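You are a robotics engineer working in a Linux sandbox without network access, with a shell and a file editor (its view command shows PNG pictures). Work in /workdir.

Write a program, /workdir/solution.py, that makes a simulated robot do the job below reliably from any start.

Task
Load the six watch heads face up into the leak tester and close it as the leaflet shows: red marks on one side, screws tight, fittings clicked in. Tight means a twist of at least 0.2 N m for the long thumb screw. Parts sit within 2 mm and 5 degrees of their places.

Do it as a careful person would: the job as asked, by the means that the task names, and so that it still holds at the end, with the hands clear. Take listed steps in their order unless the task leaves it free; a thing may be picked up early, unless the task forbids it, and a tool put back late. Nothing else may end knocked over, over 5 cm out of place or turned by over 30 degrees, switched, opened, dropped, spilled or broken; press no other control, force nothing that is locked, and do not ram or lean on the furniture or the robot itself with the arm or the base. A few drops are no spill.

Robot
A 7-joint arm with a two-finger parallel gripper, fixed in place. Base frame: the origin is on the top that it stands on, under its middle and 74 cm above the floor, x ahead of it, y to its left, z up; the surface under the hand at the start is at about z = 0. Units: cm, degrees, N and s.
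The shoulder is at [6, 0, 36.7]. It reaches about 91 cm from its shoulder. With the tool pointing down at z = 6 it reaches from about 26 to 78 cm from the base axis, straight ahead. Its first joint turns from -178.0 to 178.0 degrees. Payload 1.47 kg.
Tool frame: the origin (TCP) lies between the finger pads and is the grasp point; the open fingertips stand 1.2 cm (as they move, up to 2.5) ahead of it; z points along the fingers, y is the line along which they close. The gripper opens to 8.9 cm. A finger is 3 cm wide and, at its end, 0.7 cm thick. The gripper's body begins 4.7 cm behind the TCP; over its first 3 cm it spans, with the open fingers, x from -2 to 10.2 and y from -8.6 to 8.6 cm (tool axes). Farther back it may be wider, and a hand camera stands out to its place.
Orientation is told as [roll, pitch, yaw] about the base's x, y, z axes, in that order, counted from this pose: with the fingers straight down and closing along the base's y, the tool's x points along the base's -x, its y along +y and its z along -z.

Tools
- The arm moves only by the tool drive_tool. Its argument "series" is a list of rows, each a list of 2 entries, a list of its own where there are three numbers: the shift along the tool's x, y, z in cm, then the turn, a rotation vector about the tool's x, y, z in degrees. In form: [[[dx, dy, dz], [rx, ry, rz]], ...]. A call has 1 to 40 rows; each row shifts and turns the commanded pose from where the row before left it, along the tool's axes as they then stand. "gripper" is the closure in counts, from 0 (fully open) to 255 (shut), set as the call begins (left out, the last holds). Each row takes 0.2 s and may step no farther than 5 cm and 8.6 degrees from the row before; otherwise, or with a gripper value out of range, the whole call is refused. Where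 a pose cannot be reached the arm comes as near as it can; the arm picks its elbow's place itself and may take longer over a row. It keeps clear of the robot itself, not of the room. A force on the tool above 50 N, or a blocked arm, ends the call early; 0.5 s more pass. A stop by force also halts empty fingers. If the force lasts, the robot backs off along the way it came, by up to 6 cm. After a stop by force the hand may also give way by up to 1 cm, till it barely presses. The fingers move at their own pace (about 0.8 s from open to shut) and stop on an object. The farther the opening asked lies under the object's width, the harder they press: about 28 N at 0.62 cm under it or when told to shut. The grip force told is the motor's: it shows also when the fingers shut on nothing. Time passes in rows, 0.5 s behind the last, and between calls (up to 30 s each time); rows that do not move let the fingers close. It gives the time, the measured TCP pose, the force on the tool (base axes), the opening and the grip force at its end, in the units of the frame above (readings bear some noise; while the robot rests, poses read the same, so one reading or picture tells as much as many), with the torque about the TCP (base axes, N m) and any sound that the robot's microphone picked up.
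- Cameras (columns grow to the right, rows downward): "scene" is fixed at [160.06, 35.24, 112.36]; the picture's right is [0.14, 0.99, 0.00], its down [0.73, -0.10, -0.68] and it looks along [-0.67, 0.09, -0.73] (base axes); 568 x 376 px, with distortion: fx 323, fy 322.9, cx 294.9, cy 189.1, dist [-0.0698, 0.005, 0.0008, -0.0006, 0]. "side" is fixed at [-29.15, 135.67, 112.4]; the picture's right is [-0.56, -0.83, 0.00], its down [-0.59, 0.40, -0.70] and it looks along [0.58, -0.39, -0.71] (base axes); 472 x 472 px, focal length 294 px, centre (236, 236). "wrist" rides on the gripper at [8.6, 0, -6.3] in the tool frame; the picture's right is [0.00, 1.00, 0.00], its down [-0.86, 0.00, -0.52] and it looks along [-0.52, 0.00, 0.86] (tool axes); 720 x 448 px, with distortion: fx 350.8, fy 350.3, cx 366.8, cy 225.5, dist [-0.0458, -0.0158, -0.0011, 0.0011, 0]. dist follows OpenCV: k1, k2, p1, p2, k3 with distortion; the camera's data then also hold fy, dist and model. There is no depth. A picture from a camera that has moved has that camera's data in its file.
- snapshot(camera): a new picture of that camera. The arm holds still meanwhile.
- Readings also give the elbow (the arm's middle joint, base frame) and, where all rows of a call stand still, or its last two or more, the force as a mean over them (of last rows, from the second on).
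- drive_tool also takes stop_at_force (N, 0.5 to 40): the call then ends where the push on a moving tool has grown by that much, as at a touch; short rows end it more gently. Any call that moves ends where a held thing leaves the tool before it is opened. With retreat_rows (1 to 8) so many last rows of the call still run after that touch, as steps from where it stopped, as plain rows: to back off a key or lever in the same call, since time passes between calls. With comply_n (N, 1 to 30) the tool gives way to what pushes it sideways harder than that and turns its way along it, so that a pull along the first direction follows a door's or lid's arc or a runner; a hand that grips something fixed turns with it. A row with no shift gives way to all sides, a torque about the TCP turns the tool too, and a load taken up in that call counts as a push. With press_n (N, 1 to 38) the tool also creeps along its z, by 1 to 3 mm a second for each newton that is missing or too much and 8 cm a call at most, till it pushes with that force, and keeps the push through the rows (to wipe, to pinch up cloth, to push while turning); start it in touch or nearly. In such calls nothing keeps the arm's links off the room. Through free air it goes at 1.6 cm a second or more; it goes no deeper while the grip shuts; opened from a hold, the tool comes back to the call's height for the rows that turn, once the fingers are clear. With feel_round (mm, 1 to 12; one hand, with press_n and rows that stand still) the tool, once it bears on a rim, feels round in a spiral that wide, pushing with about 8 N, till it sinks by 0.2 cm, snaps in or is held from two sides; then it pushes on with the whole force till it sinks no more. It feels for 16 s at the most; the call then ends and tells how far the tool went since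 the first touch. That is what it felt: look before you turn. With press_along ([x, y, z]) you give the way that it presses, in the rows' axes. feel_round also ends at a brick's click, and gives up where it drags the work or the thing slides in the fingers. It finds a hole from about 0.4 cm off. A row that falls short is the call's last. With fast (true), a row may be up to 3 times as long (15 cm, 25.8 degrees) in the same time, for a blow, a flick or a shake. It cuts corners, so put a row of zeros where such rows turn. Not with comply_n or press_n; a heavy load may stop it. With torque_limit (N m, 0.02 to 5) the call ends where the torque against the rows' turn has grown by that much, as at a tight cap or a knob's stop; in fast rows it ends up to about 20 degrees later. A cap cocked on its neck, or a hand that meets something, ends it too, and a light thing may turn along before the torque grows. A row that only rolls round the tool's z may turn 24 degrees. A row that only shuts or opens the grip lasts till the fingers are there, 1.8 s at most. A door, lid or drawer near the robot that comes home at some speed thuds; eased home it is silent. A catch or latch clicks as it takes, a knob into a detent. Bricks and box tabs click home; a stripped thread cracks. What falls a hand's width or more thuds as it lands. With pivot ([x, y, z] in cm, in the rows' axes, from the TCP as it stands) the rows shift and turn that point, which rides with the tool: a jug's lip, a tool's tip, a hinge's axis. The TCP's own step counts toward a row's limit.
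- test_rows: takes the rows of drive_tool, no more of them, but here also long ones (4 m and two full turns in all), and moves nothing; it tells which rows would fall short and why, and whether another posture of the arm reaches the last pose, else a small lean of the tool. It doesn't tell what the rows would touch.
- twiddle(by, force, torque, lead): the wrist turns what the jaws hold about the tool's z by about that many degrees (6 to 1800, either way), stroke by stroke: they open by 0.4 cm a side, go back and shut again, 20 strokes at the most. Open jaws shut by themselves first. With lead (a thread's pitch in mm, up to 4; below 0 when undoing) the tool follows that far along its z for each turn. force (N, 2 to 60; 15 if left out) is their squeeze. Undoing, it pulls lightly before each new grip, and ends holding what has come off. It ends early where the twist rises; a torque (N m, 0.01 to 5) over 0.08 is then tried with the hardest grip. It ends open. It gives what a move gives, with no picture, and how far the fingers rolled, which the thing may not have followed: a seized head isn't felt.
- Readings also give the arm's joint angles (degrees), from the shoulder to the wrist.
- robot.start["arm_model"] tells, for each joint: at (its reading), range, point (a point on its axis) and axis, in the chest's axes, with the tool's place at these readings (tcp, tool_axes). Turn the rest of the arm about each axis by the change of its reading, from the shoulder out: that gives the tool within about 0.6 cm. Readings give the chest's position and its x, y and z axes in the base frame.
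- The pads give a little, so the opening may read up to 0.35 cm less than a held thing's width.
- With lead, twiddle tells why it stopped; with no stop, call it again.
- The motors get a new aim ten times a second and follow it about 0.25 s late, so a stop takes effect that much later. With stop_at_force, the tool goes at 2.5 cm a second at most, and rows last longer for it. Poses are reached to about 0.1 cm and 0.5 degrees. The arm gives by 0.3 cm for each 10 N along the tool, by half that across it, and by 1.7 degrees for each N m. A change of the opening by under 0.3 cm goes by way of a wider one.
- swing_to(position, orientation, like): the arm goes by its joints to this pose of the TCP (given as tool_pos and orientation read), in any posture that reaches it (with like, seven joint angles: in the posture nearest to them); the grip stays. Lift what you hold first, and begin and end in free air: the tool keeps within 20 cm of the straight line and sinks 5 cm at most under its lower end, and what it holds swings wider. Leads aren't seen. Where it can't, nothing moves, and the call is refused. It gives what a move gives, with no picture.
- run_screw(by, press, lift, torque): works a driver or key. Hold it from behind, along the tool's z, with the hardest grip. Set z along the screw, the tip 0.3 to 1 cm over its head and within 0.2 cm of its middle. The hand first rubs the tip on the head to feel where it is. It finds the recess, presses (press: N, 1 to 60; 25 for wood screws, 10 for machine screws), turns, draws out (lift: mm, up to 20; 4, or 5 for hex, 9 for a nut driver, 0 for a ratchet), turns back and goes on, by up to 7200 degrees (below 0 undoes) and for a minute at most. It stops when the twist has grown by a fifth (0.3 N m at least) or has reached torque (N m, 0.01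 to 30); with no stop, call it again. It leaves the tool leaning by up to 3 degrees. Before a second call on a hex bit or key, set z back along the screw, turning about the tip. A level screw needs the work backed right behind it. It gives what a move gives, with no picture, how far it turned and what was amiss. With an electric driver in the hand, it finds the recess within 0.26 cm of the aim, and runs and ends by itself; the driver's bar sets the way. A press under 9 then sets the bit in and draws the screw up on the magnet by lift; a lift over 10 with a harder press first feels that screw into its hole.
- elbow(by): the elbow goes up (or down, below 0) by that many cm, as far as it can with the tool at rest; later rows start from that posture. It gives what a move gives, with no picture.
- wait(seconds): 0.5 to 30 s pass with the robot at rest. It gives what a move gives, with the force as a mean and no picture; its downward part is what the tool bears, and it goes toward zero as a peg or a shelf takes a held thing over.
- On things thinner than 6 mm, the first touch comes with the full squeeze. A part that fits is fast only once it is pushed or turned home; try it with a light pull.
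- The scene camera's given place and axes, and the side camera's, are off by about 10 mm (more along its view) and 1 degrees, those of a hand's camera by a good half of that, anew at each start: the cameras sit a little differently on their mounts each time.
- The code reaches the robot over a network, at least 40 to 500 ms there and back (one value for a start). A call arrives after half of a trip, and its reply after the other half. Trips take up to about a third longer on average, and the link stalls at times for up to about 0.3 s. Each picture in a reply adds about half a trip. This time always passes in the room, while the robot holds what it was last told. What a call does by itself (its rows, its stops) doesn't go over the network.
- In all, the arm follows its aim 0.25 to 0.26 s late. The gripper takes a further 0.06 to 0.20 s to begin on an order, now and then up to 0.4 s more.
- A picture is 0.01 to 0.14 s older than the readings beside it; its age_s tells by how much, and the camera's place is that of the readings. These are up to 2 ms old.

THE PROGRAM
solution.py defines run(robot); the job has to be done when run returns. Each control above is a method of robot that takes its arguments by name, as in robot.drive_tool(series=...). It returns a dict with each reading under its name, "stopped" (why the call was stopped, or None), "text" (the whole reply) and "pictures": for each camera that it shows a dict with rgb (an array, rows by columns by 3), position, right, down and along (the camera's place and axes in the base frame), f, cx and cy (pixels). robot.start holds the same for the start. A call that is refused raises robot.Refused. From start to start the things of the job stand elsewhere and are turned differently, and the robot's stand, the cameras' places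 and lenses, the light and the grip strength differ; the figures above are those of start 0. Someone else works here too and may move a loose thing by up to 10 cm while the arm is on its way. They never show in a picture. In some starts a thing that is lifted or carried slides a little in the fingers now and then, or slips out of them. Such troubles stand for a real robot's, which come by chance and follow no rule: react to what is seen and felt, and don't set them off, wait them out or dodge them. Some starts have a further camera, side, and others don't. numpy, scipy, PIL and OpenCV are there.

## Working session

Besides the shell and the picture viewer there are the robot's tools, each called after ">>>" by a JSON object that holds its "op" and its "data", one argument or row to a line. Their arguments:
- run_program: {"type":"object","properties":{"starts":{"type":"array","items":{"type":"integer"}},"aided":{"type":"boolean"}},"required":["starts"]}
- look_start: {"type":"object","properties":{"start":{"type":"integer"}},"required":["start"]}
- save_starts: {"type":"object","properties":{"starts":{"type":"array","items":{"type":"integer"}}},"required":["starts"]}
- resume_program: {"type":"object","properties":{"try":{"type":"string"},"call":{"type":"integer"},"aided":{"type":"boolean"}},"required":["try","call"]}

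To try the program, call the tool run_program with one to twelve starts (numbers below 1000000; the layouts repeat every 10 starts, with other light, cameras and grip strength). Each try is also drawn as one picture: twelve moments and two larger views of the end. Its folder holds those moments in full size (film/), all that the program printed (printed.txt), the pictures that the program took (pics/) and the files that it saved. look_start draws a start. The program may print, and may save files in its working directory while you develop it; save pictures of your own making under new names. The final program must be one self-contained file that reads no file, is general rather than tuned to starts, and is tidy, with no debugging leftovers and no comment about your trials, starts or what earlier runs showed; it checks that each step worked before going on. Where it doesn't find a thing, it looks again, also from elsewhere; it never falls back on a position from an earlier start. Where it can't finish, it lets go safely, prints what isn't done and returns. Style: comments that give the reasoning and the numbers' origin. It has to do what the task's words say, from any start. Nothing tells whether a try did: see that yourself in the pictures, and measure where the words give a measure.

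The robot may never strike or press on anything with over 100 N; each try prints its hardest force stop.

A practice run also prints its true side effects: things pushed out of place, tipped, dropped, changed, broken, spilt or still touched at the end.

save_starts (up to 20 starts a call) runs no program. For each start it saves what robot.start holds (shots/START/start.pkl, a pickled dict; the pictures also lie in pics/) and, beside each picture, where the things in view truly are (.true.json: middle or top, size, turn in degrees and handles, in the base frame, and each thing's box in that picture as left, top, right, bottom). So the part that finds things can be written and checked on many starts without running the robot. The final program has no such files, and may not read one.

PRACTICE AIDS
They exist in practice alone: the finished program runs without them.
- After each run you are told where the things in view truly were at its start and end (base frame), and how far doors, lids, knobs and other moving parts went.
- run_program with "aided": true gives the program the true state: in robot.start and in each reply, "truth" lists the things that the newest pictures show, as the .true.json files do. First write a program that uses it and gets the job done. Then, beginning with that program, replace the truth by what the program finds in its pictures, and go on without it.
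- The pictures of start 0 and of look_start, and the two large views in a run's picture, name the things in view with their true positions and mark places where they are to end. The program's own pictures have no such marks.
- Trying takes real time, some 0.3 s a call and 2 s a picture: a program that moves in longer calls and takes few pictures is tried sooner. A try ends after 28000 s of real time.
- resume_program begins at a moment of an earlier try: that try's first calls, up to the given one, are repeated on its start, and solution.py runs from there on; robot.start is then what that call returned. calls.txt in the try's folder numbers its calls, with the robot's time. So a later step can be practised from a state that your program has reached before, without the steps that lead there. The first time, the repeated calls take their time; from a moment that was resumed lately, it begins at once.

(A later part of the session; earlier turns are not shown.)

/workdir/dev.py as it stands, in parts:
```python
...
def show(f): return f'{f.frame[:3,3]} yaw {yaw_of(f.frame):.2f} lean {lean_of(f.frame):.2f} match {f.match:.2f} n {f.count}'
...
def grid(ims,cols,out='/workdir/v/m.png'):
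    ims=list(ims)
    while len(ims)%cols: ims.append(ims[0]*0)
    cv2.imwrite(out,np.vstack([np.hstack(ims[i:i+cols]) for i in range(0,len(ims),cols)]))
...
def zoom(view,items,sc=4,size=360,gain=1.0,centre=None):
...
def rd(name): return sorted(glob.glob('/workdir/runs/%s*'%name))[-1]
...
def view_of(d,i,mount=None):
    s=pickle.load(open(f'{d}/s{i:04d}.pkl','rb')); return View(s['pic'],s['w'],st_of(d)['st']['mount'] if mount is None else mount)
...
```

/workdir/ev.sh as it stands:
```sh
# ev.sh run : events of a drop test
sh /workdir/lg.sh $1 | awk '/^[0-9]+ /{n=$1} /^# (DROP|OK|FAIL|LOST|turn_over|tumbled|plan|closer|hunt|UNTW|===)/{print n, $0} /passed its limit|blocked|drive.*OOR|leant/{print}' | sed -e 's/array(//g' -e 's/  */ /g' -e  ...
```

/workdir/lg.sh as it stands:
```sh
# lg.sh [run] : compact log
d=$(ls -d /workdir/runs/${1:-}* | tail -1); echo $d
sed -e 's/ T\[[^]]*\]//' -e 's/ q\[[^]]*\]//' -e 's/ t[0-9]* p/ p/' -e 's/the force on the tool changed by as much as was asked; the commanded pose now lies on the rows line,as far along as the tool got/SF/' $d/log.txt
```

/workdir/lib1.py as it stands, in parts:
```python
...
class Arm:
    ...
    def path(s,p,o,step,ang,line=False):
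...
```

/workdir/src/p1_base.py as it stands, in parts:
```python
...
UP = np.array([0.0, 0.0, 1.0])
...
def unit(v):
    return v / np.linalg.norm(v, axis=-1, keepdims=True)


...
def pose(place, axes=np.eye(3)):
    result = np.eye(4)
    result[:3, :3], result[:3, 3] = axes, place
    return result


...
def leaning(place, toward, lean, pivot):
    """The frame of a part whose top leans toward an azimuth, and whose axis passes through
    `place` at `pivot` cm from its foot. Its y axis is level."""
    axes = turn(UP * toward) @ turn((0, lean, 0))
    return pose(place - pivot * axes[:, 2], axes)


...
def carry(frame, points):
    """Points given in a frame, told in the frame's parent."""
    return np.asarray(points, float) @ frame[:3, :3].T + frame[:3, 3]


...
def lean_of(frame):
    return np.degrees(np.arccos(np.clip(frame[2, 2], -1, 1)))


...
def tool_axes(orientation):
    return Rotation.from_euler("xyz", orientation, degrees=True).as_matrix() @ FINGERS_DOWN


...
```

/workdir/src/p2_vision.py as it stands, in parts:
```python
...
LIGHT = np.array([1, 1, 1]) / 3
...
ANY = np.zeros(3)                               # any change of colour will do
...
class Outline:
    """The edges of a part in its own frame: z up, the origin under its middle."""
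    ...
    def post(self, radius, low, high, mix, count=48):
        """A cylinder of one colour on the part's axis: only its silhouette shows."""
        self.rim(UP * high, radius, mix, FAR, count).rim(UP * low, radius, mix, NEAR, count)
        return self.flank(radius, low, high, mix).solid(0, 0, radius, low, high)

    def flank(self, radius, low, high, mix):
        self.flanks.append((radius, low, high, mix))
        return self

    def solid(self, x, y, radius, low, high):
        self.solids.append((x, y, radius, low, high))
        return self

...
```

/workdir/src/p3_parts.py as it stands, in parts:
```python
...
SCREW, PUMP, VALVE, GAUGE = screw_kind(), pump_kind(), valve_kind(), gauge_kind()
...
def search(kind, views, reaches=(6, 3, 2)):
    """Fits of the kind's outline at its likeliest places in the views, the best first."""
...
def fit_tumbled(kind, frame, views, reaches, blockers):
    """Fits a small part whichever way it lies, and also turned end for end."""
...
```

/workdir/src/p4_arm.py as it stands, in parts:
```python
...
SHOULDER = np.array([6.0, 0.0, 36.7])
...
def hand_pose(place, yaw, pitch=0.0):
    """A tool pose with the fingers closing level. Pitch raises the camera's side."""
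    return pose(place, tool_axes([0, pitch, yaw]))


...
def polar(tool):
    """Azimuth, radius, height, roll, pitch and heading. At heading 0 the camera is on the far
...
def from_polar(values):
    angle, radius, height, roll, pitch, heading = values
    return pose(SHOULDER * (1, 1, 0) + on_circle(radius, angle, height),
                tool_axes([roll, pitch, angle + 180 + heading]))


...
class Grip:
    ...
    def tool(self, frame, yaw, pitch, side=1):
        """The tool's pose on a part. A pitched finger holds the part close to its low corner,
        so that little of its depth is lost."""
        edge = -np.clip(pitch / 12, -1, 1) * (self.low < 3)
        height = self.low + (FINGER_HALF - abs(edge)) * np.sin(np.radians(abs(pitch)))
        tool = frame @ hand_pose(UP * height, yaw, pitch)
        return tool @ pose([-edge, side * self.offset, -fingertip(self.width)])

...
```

```bash
cd /workdir && for d in runs/0{14,15,16,17,18,19,20,21,22,23,24,25}_*; do [ -f $d/log.txt ] && grep -H -E 'SLIP|LOST' $d/log.txt | sed -e 's/array(//g' | cut -c1-150; done; ls runs | head -40 | tr '\n' ' '
```

```text
runs/016_start5/log.txt:# SLIP lid [[ 36.78, -45.13,   0.  ]), [ 32.76, -58.79,   0.  ])]
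runs/018_start20/log.txt:# SLIP lid [[ 70.48, -10.84,   0.  ]), [ 86.14, -11.48,   0.  ])]
runs/019_start22/log.txt:# SLIP watch head [[ 52.93, -44.15,   0.  ]), [ 66.92, -44.36,   0.  ])]
runs/019_start22/log.txt:# LOST watch head
runs/019_start22/log.txt:# LOST pressure gauge
runs/019_start23/log.txt:# SLIP lid [[ 70.76, -10.6 ,   0.  ]), [ 86.68, -10.97,   0.  ])]
runs/019_start23/log.txt:# LOST lid
runs/021_start36/log.txt:# LOST tester base
runs/021_start36/log.txt:# LOST tester base
runs/023_start41/log.txt:# SLIP watch head [[ 49.48, -43.72,   0.  ]), [ 63.07, -50.41,   0.  ])]
runs/023_start41/log.txt:# LOST watch head
runs/023_start43/log.txt:# SLIP watch head [[20.15, -1.76,  0.  ])]
runs/023_start43/log.txt:# LOST watch head
runs/023_start45/log.txt:# LOST watch head
runs/023_start46/log.txt:# LOST watch head
runs/023_start46/log.txt:# SLIP bleed valve [[49.92, -9.65,  0.  ]), [39.9 , -9.95,  0.  ]), [34.96, -9.6 ,  0.  ])]
runs/023_start46/log.txt:# LOST bleed valve
runs/023_start46/log.txt:# LOST bleed valve
runs/023_start49/log.txt:# LOST watch head
002_start0 003_start0 004_start0 005_start2 006_start18 007_start18 008_start2 009_start2 010_start2 011_start2 012_start2 013_start0 013_start3 013_start4 013_start5 013_start6 013_start7 014_start0 015_start2 016_start0 016_start3 016_start5 016_start7 016_start8 016_start9 017_start3 018_start20 018_start21 018_start22 018_start23 018_start24 018_start25 018_start26 018_start27 019_start22 019_start23 019_start24 019_start27 020_start22 020_start28 
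```

```bash
cd /workdir && sh ev.sh 026_start50 200 | head -150
```

```text
 # === STEP 0 finding the tester call 0
21 # === STEP 1 finding the parts call 21
31 # === STEP 2 the lower rack and its three heads call 31
31 # plan watch rack 4.15 [ 3.14 66.18 3.78 0. 0. -5.42]
47 # OK watch rack
47 # plan watch head 5.90 [-2.25 29.66 3.78 0. 0. 2.25]
56 # DROP watch head [45.24 -5.65 8.11]
58 # LOST watch head
67 # hunt watch head [48.44 -7.59 0. ] <[45.18 -6.36 1.71] y-0.8 l15.0 m0.96 n297> <[45.18 -6.36 1.71] y-0.8 l15.0 m0.96 n297> <[45.19 -6.36 1.73] y151.7 l15.3 m0.96 n293>
72 # closer <[45.21 -6.37 1.73] y-0.9 l15.8 m0.98 n290>
72 # plan watch head 8.19 [-8.89 39.01 4.36 15.8 0.9 68.98]
90 # OK watch head
90 # plan watch head 6.15 [11.14 30.14 3.78 0. 0. -1.14]
98 # DROP watch head [43.23 -0.3 8.34]
100 # LOST watch head
107 # hunt watch head [ 50.93 -11.89 0. ] <[44.01 4.42 0.02] y-0.0 l0.6 m0.99 n299> <[44.01 4.42 0.02] y0.0 l0.6 m0.99 n299> <[44.01 4.42 0.02] y-0.0 l0.6 m0.99 n299>
112 # closer <[43.96 4.38 0. ] y-0.0 l1.2 m1.00 n283>
112 # plan watch head 10.39 [ 6.61 38.21 2.73 0. 0. 3.38]
118 # LOST watch head
126 # hunt watch head [43.92 4.39 0. ] <[50.59 6.73 -0.01] y-143.0 l2.3 m1.00 n281> <[50.55 6.73 -0.02] y-0.0 l1.8 m1.00 n280> <[50.55 6.73 -0.02] y-0.0 l1.8 m1.00 n280>
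132 # closer <[50.56 6.71 0.09] y-142.9 l0.9 m1.00 n284>
132 # plan watch head 11.22 [ 8.57 45.06 2.81 0. 0. -81.51]
151 # OK watch head
151 # plan watch head 8.91 [-3.2 22.17 3.78 0. 0. 3.2 ]
159 # DROP watch head [49.72 -6.5 8.3 ]
161 # LOST watch head
168 # hunt watch head [53.46 -7.57 0. ] <[53.51 -7.56 1.5 ] y143.5 l0.6 m0.99 n284> <[53.51 -7.57 1.5 ] y135.9 l0.9 m0.98 n284> <[53.5 -7.55 1.49] y-115.4 l0.3 m0.98 n283>
174 # closer <[53.57 -7.57 1.62] y143.6 l1.9 m0.96 n284>
174 # plan watch head 10.03 [-9.01 48.08 4.34 1.59 0.99 42.58]
191 # OK watch head
191 # === STEP 3 the upper rack and its three heads call 191
191 # === STEP 4 the tube call 191
191 # plan chamber tube 0.00 [-14.24 65.58 6.57 0. 0. 4.24]
211 # OK chamber tube
211 # === STEP 5 the lid call 211
211 # plan lid 33.52 [-8.2 80.55 5.28 0. 30. -4.09]
229 # OK lid
229 # === STEP 6 putting in the screws call 229
229 # plan thumb screw 0.02 [-27.36 34.54 8.89 0. 0. -2.64]
237 # DROP thumb screw [ 42.62 -15.1 16.95]
239 # LOST thumb screw
246 # hunt thumb screw [ 45.55 -14.48 0. ] <[ 42.18 -15.22 6.49] y10.8 l70.9 m0.69 n231> <[ 42.17 -15.21 6.52] y10.7 l71.2 m0.68 n235> <[ 49.28 -27.95 1.62] y-5.3 l92.7 m0.59 n193>
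250 # tumbled <[ 42.16 -15.27 6.54] y11.3 l72.1 m0.70 n247>
250 # plan thumb screw 39.89 [-17.79 45.37 10.27 0. -35. 29.08]
270 # OK thumb screw
270 # plan thumb screw 0.02 [-32.43 29.7 8.89 0. 0. 2.43]
279 # DROP thumb screw [ 45.37 -11.81 20. ]
281 # LOST thumb screw
289 # hunt thumb screw [56.34 -3.6 0. ] <[53.42 -3.36 1.63] y79.3 l93.7 m0.81 n156> <[52.19 -1.58 -2.68] y62.7 l54.1 m0.61 n183> <[52.19 -1.58 -2.66] y62.7 l54.1 m0.60 n182>
294 # tumbled <[53.5 -3.39 1.91] y79.8 l94.1 m0.72 n180>
294 # plan thumb screw 70.75 [ 4.55 48.96 3.23 0. -35. 75.27]
316 # LOST thumb screw
325 # hunt thumb screw [56.34 -3.6 2.3 ] <[65.87 -5.82 7.7 ] y89.2 l172.0 m0.70 n144> <[66.08 -4.06 7.68] y-103.3 l172.2 m0.65 n140> <[ 33.26 -14.74 4.98] y-0.0 l8.9 m0.87 n30>
331 # tumbled <[65.5 -5.56 7.73] y60.7 l173.3 m0.67 n156>
331 # plan thumb screw 2482.00 [ -3.65 59.33 3.37 -0. 60. -55.61]
331 # turn_over 282.17 ([ -4.07, 59.78, 3.65, 0. , 45. , -65.19]), (111.0), [74.35, -6.25, 4.3 ]))
350 # hunt thumb screw [74.35 -6.25 4.3 ] <[74.4 -4.66 0.75] y-123.8 l77.9 m0.72 n280> <[74.5 -4.65 1.09] y-124.7 l82.5 m0.72 n272> <[74.49 -4.65 1.06] y-124.7 l82.3 m0.72 n272>
355 # tumbled <[74.41 -4.69 0.63] y-123.8 l77.6 m0.69 n279>
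355 # plan thumb screw 42.14 [-9.57 65.2 3.75 0. 40. 65.77]
405 # OK thumb screw
405 # plan thumb screw 0.02 [-39.4 25.17 8.89 0. 0. -0.6 ]
414 # DROP thumb screw [ 37.28 -11.25 16.71]
416 # LOST thumb screw
423 # hunt thumb screw [45.41 -3.68 0. ] <[33.35 -0.25 -4.4 ] y-20.0 l26.5 m0.71 n94> <[45.84 -9.33 0.48] y0.2 l9.3 m0.69 n98> <[33.12 -0.1 -4.28] y-21.0 l29.0 m0.70 n90>
427 # UNTWIST [22.9, 8.2, -0.2, 154.3, 126.2, -15.4, -69.4]
432 # tumbled <[33.53 -0.25 -4.59] y-21.8 l21.6 m0.39 n116>
437 # hunt thumb screw [ 37.43 -11.37 0. ] <[28.82 0.68 2.89] y-0.1 l8.7 m0.85 n60> <[28.49 0.76 2.7 ] y-0.2 l7.7 m0.84 n58> <[47.24 -8.42 0.41] y0.1 l6.2 m0.71 n93>
441 # closer <[28.62 0.88 2.71] y-0.3 l10.3 m0.08 n109>
446 # hunt thumb screw [ 25.52 -15.98 0. ] <[24.71 -1.45 2.61] y-0.2 l7.4 m0.83 n58> <[24.71 -1.37 2.57] y-0.1 l6.9 m0.83 n58> <[24.72 -1.43 2.61] y-0.1 l7.2 m0.83 n58>
450 # closer <[25.14 -1.41 2.85] y-0.3 l5.2 m0.10 n114>
455 # hunt thumb screw [25.93 -6.96 0. ] <[26.24 -7.76 4.27] y-0.6 l12.4 m0.57 n110> <[32.03 2.41 3.53] y-0.2 l9.3 m0.62 n63> <[26.15 -7.74 4.25] y-0.5 l11.7 m0.57 n111>
460 # closer <[25.92 -7.52 5.24] y-0.2 l9.0 m0.35 n110>
465 # hunt thumb screw [75.93 -7.03 0. ]
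469 # hunt thumb screw [50.93 -7. 0. ] <[31.86 -0.92 -3.66] y-5.9 l40.0 m0.80 n80> <[32.2 -0.89 -3.97] y-6.6 l36.3 m0.83 n69> <[ 42.24 -15.6 2.81] y20.0 l29.4 m1.00 n28>
473 # UNTWIST [17.0, 7.2, 6.2, 155.3, 124.8, -17.1, -66.8]
478 # tumbled <[32.25 -1.51 -3.9 ] y5.4 l32.6 m0.32 n151>
483 # hunt thumb screw [25.95 5.04 0. ] <[25.36 -3.05 -4.53] y34.6 l31.7 m0.52 n118> <[29.49 8.18 -0.18] y0.4 l10.0 m0.51 n107> <[29.69 8.31 -0.13] y0.6 l11.8 m0.51 n107>
488 # tumbled <[25.44 -1.9 -4.88] y12.1 l26.9 m0.39 n137>
493 # hunt thumb screw [75.95 4.97 0. ] <[ 48.75 -13.6 3.33] y-0.0 l3.6 m0.91 n23> <[ 51.11 -12.79 4.7 ] y-0.1 l4.7 m0.86 n21> <[ 55.73 -11.09 7.48] y-0.1 l6.2 m0.89 n19>
497 # closer <[ 48.28 -14.14 2.58] y-0.1 l5.0 m0.06 n85>
501 # hunt thumb screw [50.95 5. 0. ] <[32.54 6.32 -4.35] y-7.6 l31.6 m0.77 n92> <[32.32 -2.97 -3.64] y27.3 l40.0 m0.79 n81> <[32.35 5.14 -4.11] y10.7 l34.4 m0.78 n78>
506 # UNTWIST [129.8, 12.8, -95.4, 173.2, 37.0, -0.1, 20.6]
511 # tumbled <[32.55 6.28 -4.26] y-6.9 l29.1 m0.36 n133>
511 # FAIL thumb screw a thumb screw is nowhere to be seen part.frame, part.fitted = self.hunt(part.kind, lost.places, part), False ~~~~~~~~~^^^^^^^^^^^^^^^^^^^^^^^^^^^^^^ File "solution.py", line 115
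511 # plan thumb screw 5.02 [-49.21 21.4 9.01 0. -5. -0.79]
520 # DROP thumb screw [ 49.29 -17.49 17.04]
522 # LOST thumb screw
530 # hunt thumb screw [ 56.16 -14.53 0. ] <[ 62.13 -14.91 0.38] y-68.2 l80.9 m0.57 n278> <[ 62.13 -14.91 0.39] y-68.2 l80.8 m0.57 n278> <[ 62.13 -14.93 0.55] y-68.3 l84.5 m0.56 n277>
536 # tumbled <[ 62.13 -14.91 0.37] y-67.9 l80.2 m0.60 n282>
536 # plan thumb screw 1102.82 [-19.96 62.48 3.39 0. -15. -47.98]
536 # turn_over 178.63 ([-19.6 , 62.14, 3.46, 0. , 0. , 131.67]), (81.0), [ 75.43, -15.02, 0.92]))
554 # hunt thumb screw [ 75.43 -15.02 0.92] <[ 75.36 -14.96 0.89] y140.5 l80.9 m0.70 n271> <[ 75.36 -14.96 0.92] y140.5 l81.1 m0.68 n270> <[ 75.37 -14.96 0.96] y140.5 l81.5 m0.67 n270>
559 # tumbled <[ 75.33 -14.94 0.89] y140.4 l81.6 m0.60 n272>
559 # plan thumb screw 44.81 [ -9.11 64.4 3.57 0. 40. -30.46]
617 drive {n1} p[57.8,-14.06,15.15] o[0.0,-51.0,-160.0] F[0.2,-0.5,-0.6] w2.54 OOR: row 1 (row 1: the arm is stretched; short by 0.4 cm and 0.0 degrees)
665 # FAIL thumb screw a screw does not go through the lid ~^^^^^^^^^^^^^^^^^^^^^^^^^^^^^^^^^^ File "solution.py", line 1473, in install insert(holder.frame @ seat) ~~~~~~^^^^^^^^^^^^^^^^^^^^^ File "s
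668 # === STEP 7 tightening the screws call 668
696 # FAIL step 7 the thumb screw keeps getting away
696 # === STEP 8 the pump call 696
697 # plan hand pump 16.37 [-31.59 16.9 5.9 0. -15. 1.59]
705 # DROP hand pump [ 27.36 -10.37 15.85]
707 # LOST hand pump
714 # hunt hand pump [46.21 -8.97 0. ] <[ 33.48 -14.77 1.53] y10.5 l88.9 m0.91 n162> <[ 33.49 -14.77 1.56] y10.5 l89.5 m0.91 n161> <[ 33.49 -14.77 1.55] y10.5 l89.4 m0.91 n161>
720 # tumbled <[ 33.44 -14.79 1.33] y10.3 l85.5 m0.76 n321>
720 # plan hand pump 513.03 [-24.2 34.36 3.62 0. -5. 34.5 ]
720 # turn_over inf ([-25.17, 33.74, 3.67, 0. , 40. , 45.48]), (88.0), [58.77, 5.35, 0.88]))
722 # UNTWIST [-114.9, 49.0, 57.8, 141.6, -176.5, -6.1, 87.2]
728 drive {n1} p[36.89,-14.51,8.06] o[0.2,40.3,-159.2] F[1.2,0.3,1.0] w3.5 stops so far: 1,the hardest at 50 N | stopped in row 1: the force on the tool passed its limit at 50 N (the readings are from
729 # LOST hand pump
732 # UNTWIST [-24.0, -0.1, -13.6, 160.1, 95.7, 33.5, -148.2]
739 # hunt hand pump [ 33.47 -14.81 1.33] <[ 33.38 -14.68 1.63] y10.2 l92.0 m0.76 n331> <[ 33.31 -14.66 1.42] y9.7 l89.2 m0.72 n339> <[ 33.29 -14.65 1.32] y9.6 l87.9 m0.72 n339>
745 # tumbled <[ 33.3 -14.63 1.23] y9.3 l84.8 m0.76 n322>
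745 # plan hand pump 404.93 [-24.47 33.91 3.57 0. 5. 33.82]
745 # turn_over 424.99 ([-24.64, 33.76, 3.55, 0. , 10. , 33.98]), (88.0), [72.9 , -8. , 1.48]))
750 drive {n1} p[36.88,-14.16,8.97] o[0.0,9.9,-170.4] F[-1.1,-1.0,2.4] w3.48 stops so far: 2,the hardest at 50 N | stopped in row 1: the force on the tool passed its limit at 50 N (the readings are fr
751 # LOST hand pump
760 # hunt hand pump [ 33.31 -14.68 1.23] <[ 33.4 -14.69 1.76] y10.2 l92.3 m0.75 n337> <[ 33.39 -14.69 1.73] y10.2 l91.6 m0.74 n333> <[ 33.29 -14.65 1.33] y9.4 l86.2 m0.71 n332>
766 # tumbled <[ 33.3 -14.63 1.17] y9.3 l84.2 m0.76 n324>
766 # plan hand pump 429.63 [-24.48 33.91 3.55 0. 5. 33.8 ]
766 # turn_over 454.80 ([ -24.31, 34.05, 3.56, 0. , 0. , -146.37]), (88.0), [ 73.41, -13.35, 1.48]))
771 drive {n1} p[37.1,-14.14,8.75] o[-0.3,0.1,8.8] F[-0.2,-0.3,1.5] w3.52 stops so far: 3,the hardest at 50 N | stopped in row 1: the force on the tool passed its limit at 50 N (the readings are from 
772 # LOST hand pump
781 # hunt hand pump [ 33.25 -14.67 1.17] <[ 33.39 -14.68 1.73] y10.3 l92.3 m0.73 n335> <[ 33.35 -14.67 1.57] y9.9 l89.9 m0.70 n338> <[ 33.35 -14.67 1.57] y9.9 l89.9 m0.70 n338>
786 # tumbled <[ 33.33 -14.64 1.31] y9.6 l85.9 m0.73 n321>
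786 # plan hand pump 710.74 [-23.92 34.4 3.56 0. -15. 33.51]
786 # turn_over 474.12 ([ -24.27, 34.08, 3.59, 0. , 0. , -146.14]), (88.0), [ 73.41, -13.35, 1.48]))
790 drive {n1} p[37.19,-14.04,8.69] o[-0.2,0.0,9.1] F[0.9,1.6,3.2] w3.99 stops so far: 4,the hardest at 50 N | stopped in row 1: the force on the tool passed its limit at 50 N (the readings are from a
791 # LOST hand pump
799 # hunt hand pump [ 33.5 -14.68 1.31] <[ 33.32 -14.67 1.56] y9.9 l89.9 m0.74 n339> <[ 33.32 -14.67 1.56] y9.9 l89.9 m0.74 n339> <[ 33.36 -14.69 1.7 ] y10.3 l92.2 m0.74 n335>
805 # tumbled <[ 33.28 -14.61 1.19] y9.1 l84.1 m0.75 n327>
805 # plan hand pump 489.82 [-24.47 33.88 3.57 0. 5. 33.58]
805 # turn_over 502.80 ([-24.52, 33.75, 3.6 , 0. , 20. , 23.62]), (88.0), [ 71.8 , -14.48, 1.48]))
807 # UNTWIST [-80.3, 20.4, 36.5, 146.5, -136.1, -3.3, 91.1]
814 drive {n1} p[36.76,-14.02,9.09] o[-0.1,19.9,179.1] F[-1.3,0.6,4.3] w3.56 stops so far: 5,the hardest at 50 N | stopped in row 1: the force on the tool passed its limit at 50 N (the readings are fr
815 # LOST hand pump
823 # hunt hand pump [ 33.33 -14.65 1.19] <[ 33.39 -14.69 1.69] y10.2 l91.7 m0.73 n334> <[ 33.35 -14.67 1.54] y9.8 l89.4 m0.73 n338> <[ 33.35 -14.67 1.53] y9.8 l89.2 m0.72 n338>
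829 # tumbled <[ 33.33 -14.65 1.3 ] y9.7 l86.2 m0.74 n322>
829 # plan hand pump 732.30 [-23.93 34.38 3.53 0. -15. 33.61]
829 # turn_over 513.02 ([ -24.27, 34.08, 3.56, 0. , 0. , -146.04]), (88.0), [ 73.41, -13.35, 1.48]))
834 drive {n1} p[37.18,-14.02,8.71] o[-0.2,0.1,9.1] F[0.4,0.9,1.6] w3.94 stops so far: 6,the hardest at 50 N | stopped in row 1: the force on the tool passed its limit at 50 N (the readings are from a
835 # LOST hand pump
844 # hunt hand pump [ 33.41 -14.66 1.3 ] <[ 33.35 -14.68 1.6 ] y9.8 l89.1 m0.72 n339> <[ 33.35 -14.67 1.54] y9.7 l88.1 m0.71 n337> <[ 33.35 -14.66 1.37] y9.4 l85.1 m0.71 n333>
850 # tumbled <[ 33.31 -14.63 1.25] y9.2 l85.1 m0.76 n329>
850 # plan hand pump 741.17 [-23.93 34.4 3.54 0. -15. 33.17]
850 # turn_over 539.84 ([-24.63, 33.77, 3.55, 0. , 10. , 33.86]), (88.0), [72.9 , -8. , 1.48]))
857 # LOST hand pump
867 # hunt hand pump [ 33.33 -14.68 1.25] <[ 32.79 -12.94 1.04] y8.5 l81.8 m0.74 n329> <[ 32.79 -12.94 1.04] y8.5 l81.9 m0.73 n329> <[ 32.79 -12.89 0.59] y7.9 l76.5 m0.56 n319>
873 # tumbled <[ 32.74 -12.99 1.15] y9.3 l84.5 m0.76 n327>
873 # plan hand pump 609.34 [-21.81 33.19 3.49 0. -10. 31.06]
873 # turn_over 579.60 ([-22.32, 32.76, 3.51, 0. , 5. , 41.57]), (88.0), [72.9 , -8. , 1.48]))
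```

```bash
cd /workdir && grep -n ' snap' runs/026_start50/log.txt | awk -F'[: ]' '{printf "%s ", $2}' | tr ' ' '\n' | awk '$1>240 && $1<565' | tr '\n' ' '; cat > t16.py <<'E'
exec(open('dev.py').read())
d=rd('026_start50')
cases=[((248,250),(42.16,-15.27,6.54),11.3,72.1),((292,294),(53.5,-3.39,1.91),79.8,94.1),((353,355),(74.41,-4.69,.63),-123.8,77.6),((533,536),(62.13,-14.91,.37),-67.9,80.2),((557,559),(75.33,-14.94,.89),140.4,81.6)]
import os
ims=[]
for ns,p,y,l in cases:
    vs=[]
    for n in ns:
        while not os.path.exists(f'{d}/s{n:04d}.pkl'): n-=1
        vs.append(view_of(d,n))
    f=fit_tumbled(SCREW,leaning(np.array(p),y,l,0),vs,(3,2),())
    print(show(f))
    for v in vs: ims.append(zoom(v,[(SCREW.body,f.frame)],2.6,400,1.3,carry(f.frame,UP*3.6)))
grid(ims[2:],4)
E
python3 t16.py
```

```text
244 246 248 250 252 260 270 273 286 289 291 294 296 304 316 322 325 328 331 334 348 350 353 355 358 366 376 384 392 405 408 421 423 426 432 435 437 439 441 444 446 448 450 453 455 458 460 463 465 467 469 472 478 481 483 485 488 490 493 495 497 499 501 504 511 514 527 530 533 536 539 551 554 556 559 562 [ 42.166 -15.248   6.502] yaw 11.14 lean 71.85 match 0.67 n 270
[53.471 -3.39   1.935] yaw 79.52 lean 94.28 match 0.61 n 279
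[74.416 -4.696  0.649] yaw -123.80 lean 77.61 match 0.70 n 279
[ 62.131 -14.914   0.36 ] yaw -67.92 lean 80.19 match 0.61 n 282
[ 75.329 -14.937   0.887] yaw 140.43 lean 81.65 match 0.60 n 272
```

View /workdir/v/m.png

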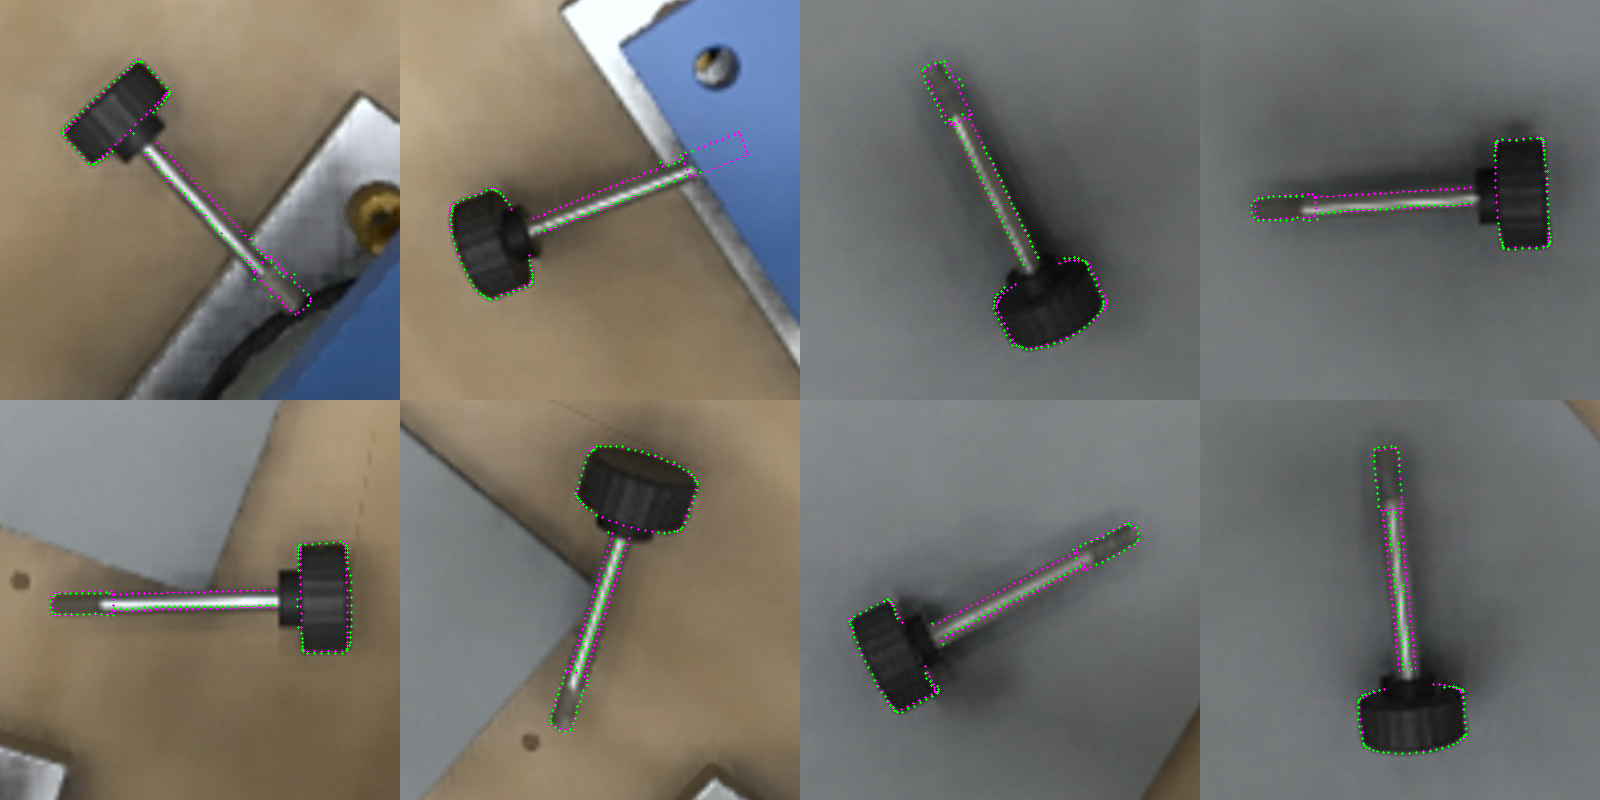

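```bash
cd /workdir && cat >> t16.py <<'E'
def mk(r,mix,collar,tip=1.3):
    b=Outline().post(1.26,6.0,7.0,-LIGHT).post(0.28,0,tip,-LIGHT,12).flank(r,1.4,5.4,mix)
    return b.flank(.62,5.45,6.0,-LIGHT).solid(0,0,.6,5.45,6.0) if collar else b.solid(0,0,.6,5.5,6.0)
allv=[]
for ns,p,y,l in cases:
    allv.append(([view_of(d,n) for n in ns if os.path.exists(f'{d}/s{n:04d}.pkl')],leaning(np.array(p),y,l,0)))
for r,mix,c in ((.2,ANY,0),(.08,LIGHT,0),(.11,LIGHT,0),(.14,LIGHT,0),(.11,ANY,0),(.11,LIGHT,1)):
    SCREW.body=mk(r,mix,c)
    fs=[fit_tumbled(SCREW,f,vs,(3,2),()) for vs,f in allv]
    print(r,mix[0],c,[(round(f.match,2),int(f.evidence),round(lean_of(f.frame),1)) for f in fs])
E
python3 t16.py | tail -6 | sed 's/np.float64//g'
```

```text
0.2 0.0 0 [((0.69), 104, (71.9)), ((0.63), 35, (93.3)), ((0.71), 119, (77.6)), ((0.59), 50, (80.2)), ((0.56), 17, (81.8))]
0.08 0.3333333333333333 0 [((0.81), 168, (73.1)), ((0.79), 79, (93.4)), ((0.86), 199, (77.5)), ((0.88), 214, (80.1)), ((0.96), 123, (81.9))]
0.11 0.3333333333333333 0 [((0.8), 162, (73.2)), ((0.79), 79, (93.4)), ((0.84), 191, (77.5)), ((0.91), 226, (80.1)), ((0.96), 125, (81.8))]
0.14 0.3333333333333333 0 [((0.68), 98, (73.1)), ((0.58), 23, (93.3)), ((0.7), 109, (77.4)), ((0.74), 134, (80.2)), ((0.81), 85, (81.8))]
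0.11 0.0 0 [((0.69), 100, (72.8)), ((0.79), 79, (93.3)), ((0.85), 193, (77.4)), ((0.9), 224, (80.1)), ((0.96), 125, (81.8))]
0.11 0.3333333333333333 1 [((0.81), 164, (73.2)), ((0.79), 83, (93.3)), ((0.83), 189, (77.5)), ((0.9), 226, (80.0)), ((0.96), 129, (81.8))]
```

```bash
cd /workdir && cp -r src src_old4 && cat > t17.py <<'E'
exec(open('dev.py').read())
def posture(tool):
    along = tool[:3, 2]
    flange = tool[:3, 3] - 24.7 * along - SHOULDER
    forearm = unit(flange * (1, 1, 0))
    for _ in range(4):
        offset = unit(forearm - (forearm @ along) * along)
        centre = flange - 7.6 * offset
        stretch, outward = np.linalg.norm(centre), unit(centre * (1, 1, 0))
        cosine = (stretch ** 2 + 35.1 ** 2 - 29.8 ** 2) / (2 * stretch * 35.1)
        slope = np.arcsin(centre[2] / stretch) - np.arccos(min(cosine, 1)) - np.radians(12.75)
        forearm = outward * np.cos(slope) + UP * np.sin(slope)
    sideways = np.cross(UP, outward)
    return SHOULDER+centre, np.degrees([np.arctan2(along @ sideways, along @ np.cross(sideways, forearm)), np.arccos(along@forearm), np.arctan2(offset @ tool[:3, 1], offset @ tool[:3, 0])])
rows=[]
for f in glob.glob('runs/02[3-6]*/log.txt'):
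    for l in open(f):
        m=re.search(r' p(\[[^]]*\]) o(\[[^]]*\]).* q(\[[^]]*\])',l)
        if m:
            p,o,q=[np.array(eval(x),float) for x in m.groups()]
            t=pose(p,tool_axes(o)); c,j=posture(t)
            rows.append(np.r_[q,j,polar(t)[[1,2,4,5]],np.linalg.norm(c-SHOULDER),stretch(t)])
R=np.array(rows); np.set_printoptions(precision=0)
a=R[(abs(R[:,2])<4)]
print(len(R),len(a)); e=a[:,7:10]-a[:,4:7]; 
for k in range(3): print(np.percentile(abs(e[:,k]),[50,90,99]),np.percentile(abs(a[:,7+k]+a[:,4+k]),[50,90,99]))
b=a[abs(a[:,4])>25]; print(b[::max(1,len(b)//25)])
print('twisted'); b=R[(abs(R[:,4])>90)|(abs(R[:,2])>90)]; print(len(b)); print(b[::max(1,len(b)//25)])
E
python3 t17.py
```

```text
6091 1287
[  1.   5. 137.] [  2.  31. 102.]
[ 0.  1. 35.] [ 56. 105. 182.]
[ 10. 146. 256.] [  1.   4. 182.]
[[ -14.   15.    2.  141.   35.   14.  -68.   35.   14.   72.   45.   12.   15.   36.   34.   33.]
 [   2.   19.    1.  160.  -31.    1.   24.   -0.   17. -170.   30.    4.    0.   -0.   38.   23.]
 [   2.   19.    1.  160.  -31.    1.   24.   -0.   17. -171.   30.    4.    0.   -0.   38.   23.]
 [  -2.  -46.   -2.  158.  -38.   53.   75.  -36.   52.  -74.   34.   36.   35.  -40.   25.   25.]
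 [ -22.   14.   -2.  150.   59.   15.  -72.   56.   15.   79.   37.    9.   12.   15.   30.   27.]
 [ -22.   14.   -2.  150.   59.   15.  -72.   56.   15.   79.   37.    9.   12.   15.   30.   27.]
 [ -25.   20.    3.  146.   70.   12.  -82.   62.   14.   97.   37.    6.   12.   15.   33.   28.]
 [ -21.   11.   -3.  150.   55.   16.  -68.   53.   16.   72.   37.   10.   12.   15.   30.   27.]
 [ -24.   -4.    1.  155.   61.   17.  -94.   59.   17.  100.   39.   18.   25.   37.   27.   24.]
 [ -19.   28.   -2.  149.  -26.  -28.    6.  111.    7.  169.   46.    9.   30.   11.   40.   29.]
 [ -18.   28.   -2.  150.  -26.  -28.    6.  112.    7.  169.   46.    9.   30.   11.   40.   29.]
 [ -19.   27.   -2.  150.  -26.  -27.    6.  108.    7.  170.   46.    9.   30.   11.   40.   29.]
 [  -3.   14.    2.  137.   29.   18.  -63.   30.   19.   65.   47.   14.   15.   36.   36.   35.]
 [  23.    8.    0.  154.  126.  -15.  -69.  -43.    9. -133.   28.   11.   15.  -35.   24.   16.]
 [   6.  -19.    2.  130.  169.  -59. -131.  -10.   65.  -46.   28.   36.   15.  -35.   27.   27.]
 [ -41.  -44.   -3.  158.   42.   54.  -86.   44.   56.   88.   34.   36.   40.   45.   26.   25.]
 [ -10.   10.    0.  139.   27.   21.  -61.   26.   21.   61.   46.   17.   15.   35.   35.   34.]
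 [  -9.   13.   -2.  135.   26.   22.  -59.   25.   22.   60.   48.   16.   15.   35.   36.   36.]
 [  -9.   13.   -2.  135.   26.   22.  -59.   25.   22.   60.   48.   16.   15.   35.   36.   36.]
 [ -10.   15.   -1.  141.   39.   14.  -72.   37.   14.   75.   45.   12.   15.   36.   34.   32.]
 [  17.   19.    0.  160.   27.    0.  -20.    0.   17.  180.   29.    4.    0.   -0.   38.   23.]
 [  17.   19.    0.  160.   27.    0.  -20.    0.   17.  180.   30.    4.    0.   -0.   38.   23.]
 [ -28.    5.   -2.  172.  -27.   22.   -3.  -28.   22.    2.   17.    6.  -20.   33.   18.   18.]
 [ -28.    5.   -2.  172.  -27.   22.   -3.  -28.   22.    2.   17.    6.  -20.   33.   18.   18.]
 [-100.   -4.    3.  162.  -40.   12.   72.  -38.   13.  -79.   34.   14.   15.  -36.   24.   22.]
 [-127.  -51.    2.  156. -105.  -18.  -62.  -86.   34. -108.   38.   48.  -64.  133.   27.   19.]
 [ -14.   15.    3.  141.   36.   14.  -69.   36.   14.   74.   45.   12.   15.   36.   34.   33.]]
twisted
129
[[ 101.  -20. -108.  160.  -55.   23.  -34.    1.   12.   74.   29.    9.    0.   74.   22.   22.]
 [  98.  -18. -132.  152.  -42.   20.   35.   -0.   15.   -4.   35.    9.    0.   -4.   27.   27.]
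 [  73.   27.  -38.  161.   94.  -29.    2.  -94.   39. -149.   32.   16.   45.  -43.   21.   16.]
 [ 139.  -30. -127.  159.   76.  -57.  -12. -101.   24. -147.   34.   13.   35.  -40.   24.   18.]
 [  23.    8.    0.  154.  126.  -15.  -69.  -43.    9. -133.   28.   11.   15.  -35.   24.   16.]
 [ 166.   57. -154.  154.   16.   66.   22.  -11.   65.  -47.   28.   36.   15.  -35.   27.   27.]
 [-115.   49.   58.  142. -176.   -6.   87.  106.   35.  162.   34.   10.   40.   45.   26.   20.]
 [ -25.   17.  -13.  155.  111.   40. -166.  110.   36.  169.   34.    7.   40.   46.   27.   22.]
 [ -80.   20.   36.  146. -136.   -3.   91.   66.    8.  167.   34.   10.   20.   23.   32.   20.]
 [  16.   12.  -32.  154.  110.   12. -121.   69.    8.  167.   34.    9.   20.   24.   32.   20.]
 [-121.  -20.  135.  157.  -79.   37.  166.  -85.   50. -169.   31.   10.   50.  -61.   26.   22.]
 [ -32.   26.   23.  160. -171.   81.  170. -165.   79.  179.   44.   13.   76.   -6.   24.   29.]
 [ -32.   29.   22.  159. -171.   84.  170. -165.   82.  179.   44.   13.   76.   -7.   25.   29.]
 [ -32.   29.   22.  160. -172.   85.  170. -165.   82.  179.   44.   13.   77.   -7.   25.   30.]
 [ -31.   27.   24.  162. -168.   87.  171. -162.   83.  178.   43.   14.   78.  -10.   24.   28.]
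 [  95.   28. -100.  171.   64.   31.  -17.    1.   15.  -25.   24.   11.   -0.  -26.   16.   16.]
 [-114.   55.  147.  149.  -42.   78.   76.  -12.   62.  -49.   31.   36.   16.  -37.   28.   28.]
 [-110.   -3.  -24.  128. -136.  -65.   66.   44.   67.  103.   34.   36.   40.   59.   29.   28.]
 [ -95.   22.  -22.  152.   97.   46. -166.   94.   39.  169.   33.    6.   40.   59.   29.   24.]
 [ -81.   26.  -38.  149.   91.   55. -165.   84.   40.  166.   34.    6.   40.   66.   30.   26.]
 [-127.  -51.    2.  156. -105.  -18.  -62.  -86.   34. -108.   38.   48.  -64.  133.   27.   19.]
 [ -76.   34.  -41.  150.  103.   60. -168.   96.   39.  174.   33.    4.   40.   61.   30.   25.]
 [ -15.  -36. -111.  158.   59.   13. -148.   86.   44.  163.   33.   10.   45.   60.   27.   23.]
 [  23.  -33. -148.  148.   86.   28. -174.   93.   44.  175.   33.    4.   45.   61.   30.   26.]
 [  11.    6. -146.  130. -132.  -66.   63.   44.   65.  101.   34.   36.   40.   58.   29.   28.]
 [  32.  -29. -151.  149.   99.   26. -176.  101.   39.  174.   33.    4.   40.   56.   30.   25.]]
```

```bash
cd /workdir && cat > t18.py <<'E'
exec(open('dev.py').read())
old_reach=in_reach
def posture(tool):
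    along = tool[:3, 2]
    flange = tool[:3, 3] - 24.7 * along - SHOULDER
    hinge = np.cross(UP, flange)
    for _ in range(3):
        offset = unit(np.cross(along, hinge))
        wrist = flange - 7.6 * offset
        stretch, outward = np.linalg.norm(wrist), unit(wrist * (1, 1, 0))
        corner = np.arccos(min((stretch ** 2 + 35.1 ** 2 - 29.8 ** 2) / (2 * stretch * 35.1), 1))
        slope = np.arcsin(wrist[2] / stretch) - corner - np.radians(12.75)
        sideways, under = np.cross(UP, outward), outward * np.sin(slope) - UP * np.cos(slope)
        roll = np.arctan2(along @ sideways, max(along @ under, 0.03))
        hinge = sideways * np.cos(roll) - under * np.sin(roll)
    last = np.arctan2(-offset @ tool[:3, 1], offset @ tool[:3, 0])
    return SHOULDER + wrist, np.degrees(roll), np.degrees(last)
rows=[]
for f in glob.glob('runs/02[3]*/log.txt'):
    for l in open(f):
        m=re.search(r' p(\[[^]]*\]) o(\[[^]]*\]).* q(\[[^]]*\])',l)
        if m:
            p,o,q=[np.array(eval(x),float) for x in m.groups()]
            t=pose(p,tool_axes(o)); c,r,la=posture(t)
            rows.append(np.r_[q,r,la,polar(t)[[1,2,4,5]],np.linalg.norm(c-SHOULDER),stretch(t),old_reach(t)])
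R=np.array(rows); np.set_printoptions(precision=0)
a=R[(abs(R[:,2])<4)]
print(len(R),len(a),np.percentile(abs(a[:,7]-a[:,4]),[50,90,99]),np.percentile(abs(a[:,8]-a[:,6]),[50,90,99]))
b=R[abs(R[:,7])>60]; print(len(b)); print(b[::max(1,len(b)//25)])
b=R[abs(R[:,8])>140]; print(len(b)); print(b[::max(1,len(b)//10)])
t=time.time()
for _ in range(1000): posture(np.array(hand_pose((50,0,5),180,10)))
print(time.time()-t)
for r in (35,45,55,65,75):
    print(r,[(h,p,int(posture(from_polar([0,r,3.5,0,p,h]))[1]),int(posture(from_polar([0,r,3.5,0,p,h]))[2]),int(np.linalg.norm(posture(from_polar([0,r,3.5,0,p,h]))[0]-SHOULDER))) for h in (30,60,90,120) for p in (40,-40)])
E
python3 t18.py
```

```text
4133 1025 [ 1.  5. 88.] [ 1.  4. 58.]
152
[[ -15.   23.    6.  146.   14.   -9.  -14.   67.   41.   46.    9.   20.    1.   33.   31.    1.]
 [ -16.   28.    7.  144.   14.  -13.  -14.   63.   35.   46.    7.   20.    1.   33.   32.    1.]
 [   4.   21.  -11.  152.    8.  -22.    7.  -80.  -32.   46.   11.   30.   -9.   30.   28.    1.]
 [ -29.   25.   12.  148.  -10.  -17.   -8.   65.  -43.   46.    9.   25.   12.   31.   30.    1.]
 [ -38.   17.   21.  150.  -14.   -9.   -5.   65.  -40.   46.   13.   25.   12.   30.   29.    1.]
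 [ -19.    2.    6.  160. -105.   26.  147.  -86.  130.   34.   12.   35.  -40.   22.   18.    1.]
 [ -25.   20.    3.  146.   70.   12.  -82.   81.  -67.   37.    6.   12.   15.   30.   28.    1.]
 [ 153.  -24. -139.  160.   77.  -49.   -8.  -86.  128.   34.   13.   35.  -40.   22.   18.    1.]
 [  84.   18. -101.  165.  -57.   -1.   98.  -83.  107.   34.   14.   25.  -38.   23.   19.    1.]
 [ -57.   30.    7.  136.   11.    0.  -23.   65.  -12.   49.    6.   15.   11.   36.   36.    1.]
 [ -23.   20.  -13.  150.   15.    1.   10.  -63.   20.   40.    7.   10.  -19.   29.   29.    1.]
 [ -18.   30.   -3.  148.  -25.  -30.    5.   66.  -52.   46.    8.   30.   11.   30.   29.    1.]
 [ -19.   27.   -2.  150.  -26.  -27.    6.   66.  -51.   46.    9.   30.   11.   30.   29.    1.]
 [ -14.   21.    0.  153.   -6.  -24.    2.   78.   71.   45.   11.   30.    1.   33.   28.    1.]
 [ -21.   28.    1.  150.  -20.  -28.    0.   68.  -44.   46.    9.   30.   12.   29.   29.    1.]
 [ -21.   33.    1.  148.  -20.  -31.   -1.   66.  -51.   46.    7.   30.   12.   30.   30.    1.]
 [ -21.   24.    9.  155.    2.  -34.   -6.   80.   74.   45.   11.   35.    1.   31.   27.    1.]
 [ -10.   28.  -13.  148.  -36.  -29.   17.   66.  -54.   46.    9.   30.   11.   30.   29.    1.]
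 [ -10.   28.  -13.  148.  -36.  -29.   17.   66.  -55.   45.    9.   29.   11.   30.   29.    1.]
 [ -18.   26.    7.  155.    2.  -35.   -5.   79.   64.   45.   10.   34.    1.   30.   27.    1.]
 [ -64.   27.    7.  143.  -19.  -15.    0.   65.  -37.   48.    9.   25.   11.   33.   32.    1.]
 [ -64.   27.    7.  143.  -19.  -14.    1.   67.  -31.   48.    9.   25.   11.   33.   32.    1.]
 [ -33.   28.   17.  151.   -6.  -26.  -15.   67.  -45.   46.    9.   30.   11.   29.   29.    1.]
 [ -38.   19.   22.  153.   -9.  -20.  -10.   69.  -40.   46.   13.   30.   11.   28.   28.    1.]
 [ -15.   21.    4.  153.    2.  -25.   -3.   76.   56.   45.   11.   30.    1.   31.   28.    1.]
 [ -16.   18.    4.  154.    1.  -22.   -3.   76.   55.   46.   13.   30.    1.   31.   27.    1.]]
77
[[  12.    3.    1.  161.   -2.   17.  152.   -2.  152.   31.   10.    1. -150.   24.   24.    0.]
 [  43.   16.  -40.  147.   27.   23.  136.   -0.  156.   38.   10.   -0. -156.   30.   30.    0.]
 [  43.   20.  -44.  142.   34.   27.  175.    2. -161.   40.   10.    0.  159.   32.   32.    0.]
 [  33.   35.  -37.  119.   35.   37.  167.   -0. -169.   51.   10.   -0.  169.   43.   43.    0.]
 [  63.   24.  -30.  162.   92.  -33.    3.  -87.  141.   32.   16.   45.  -43.   20.   16.    1.]
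 [  24.   26.  -49.  139.   41.   30.  171.   -1. -158.   41.   10.   -0.  159.   33.   33.    0.]
 [  45.   21.  -46.  143.   35.   26.  176.   -1. -158.   40.   10.   -0.  158.   32.   32.    0.]
 [  45.   21.  -45.  143.   34.   26.  176.   -1. -159.   40.   10.   -0.  160.   32.   32.    0.]
 [  44.   21.  -45.  142.   34.   27.  176.   -0. -159.   40.   10.    0.  159.   32.   32.    0.]
 [  -6.   40.  -55.  125.   53.   43.  164.    2. -162.   47.   10.   -0.  160.   39.   39.    0.]
 [  29.   26.  -45.  137.   37.   30.  174.   -2. -158.   42.   10.   -0.  160.   35.   35.    0.]]
0.8404932022094727
35 [(30, 40, 85, -130, 24), (30, -40, -15, -9, 44), (60, 40, 87, -161, 30), (60, -40, -34, -16, 40), (90, 40, 60, -161, 35), (90, -40, -60, -18, 35), (120, 40, 34, -163, 40), (120, -40, -87, -18, 30)]
45 [(30, 40, 84, -120, 32), (30, -40, -14, -13, 54), (60, 40, 87, -151, 38), (60, -40, -31, -24, 49), (90, 40, 55, -150, 43), (90, -40, -55, -29, 43), (120, 40, 31, -155, 49), (120, -40, -87, -28, 38)]
55 [(30, 40, 84, -115, 41), (30, -40, -14, -19, 63), (60, 40, 80, -134, 46), (60, -40, -29, -33, 58), (90, 40, 49, -139, 52), (90, -40, -49, -40, 52), (120, 40, 29, -146, 58), (120, -40, -80, -45, 46)]
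65 [(30, 40, 84, -111, 51), (30, -40, -15, -23, 73), (60, 40, 67, -119, 54), (60, -40, -29, -44, 68), (90, 40, 43, -125, 61), (90, -40, -43, -54, 61), (120, 40, 29, -135, 68), (120, -40, -67, -60, 54)]
75 [(30, 40, 79, -81, 58), (30, -40, -16, -24, 83), (60, 40, 51, -100, 63), (60, -40, -29, -46, 78), (90, 40, 39, -113, 70), (90, -40, -39, -66, 70), (120, 40, 29, -133, 78), (120, -40, -51, -79, 63)]
```

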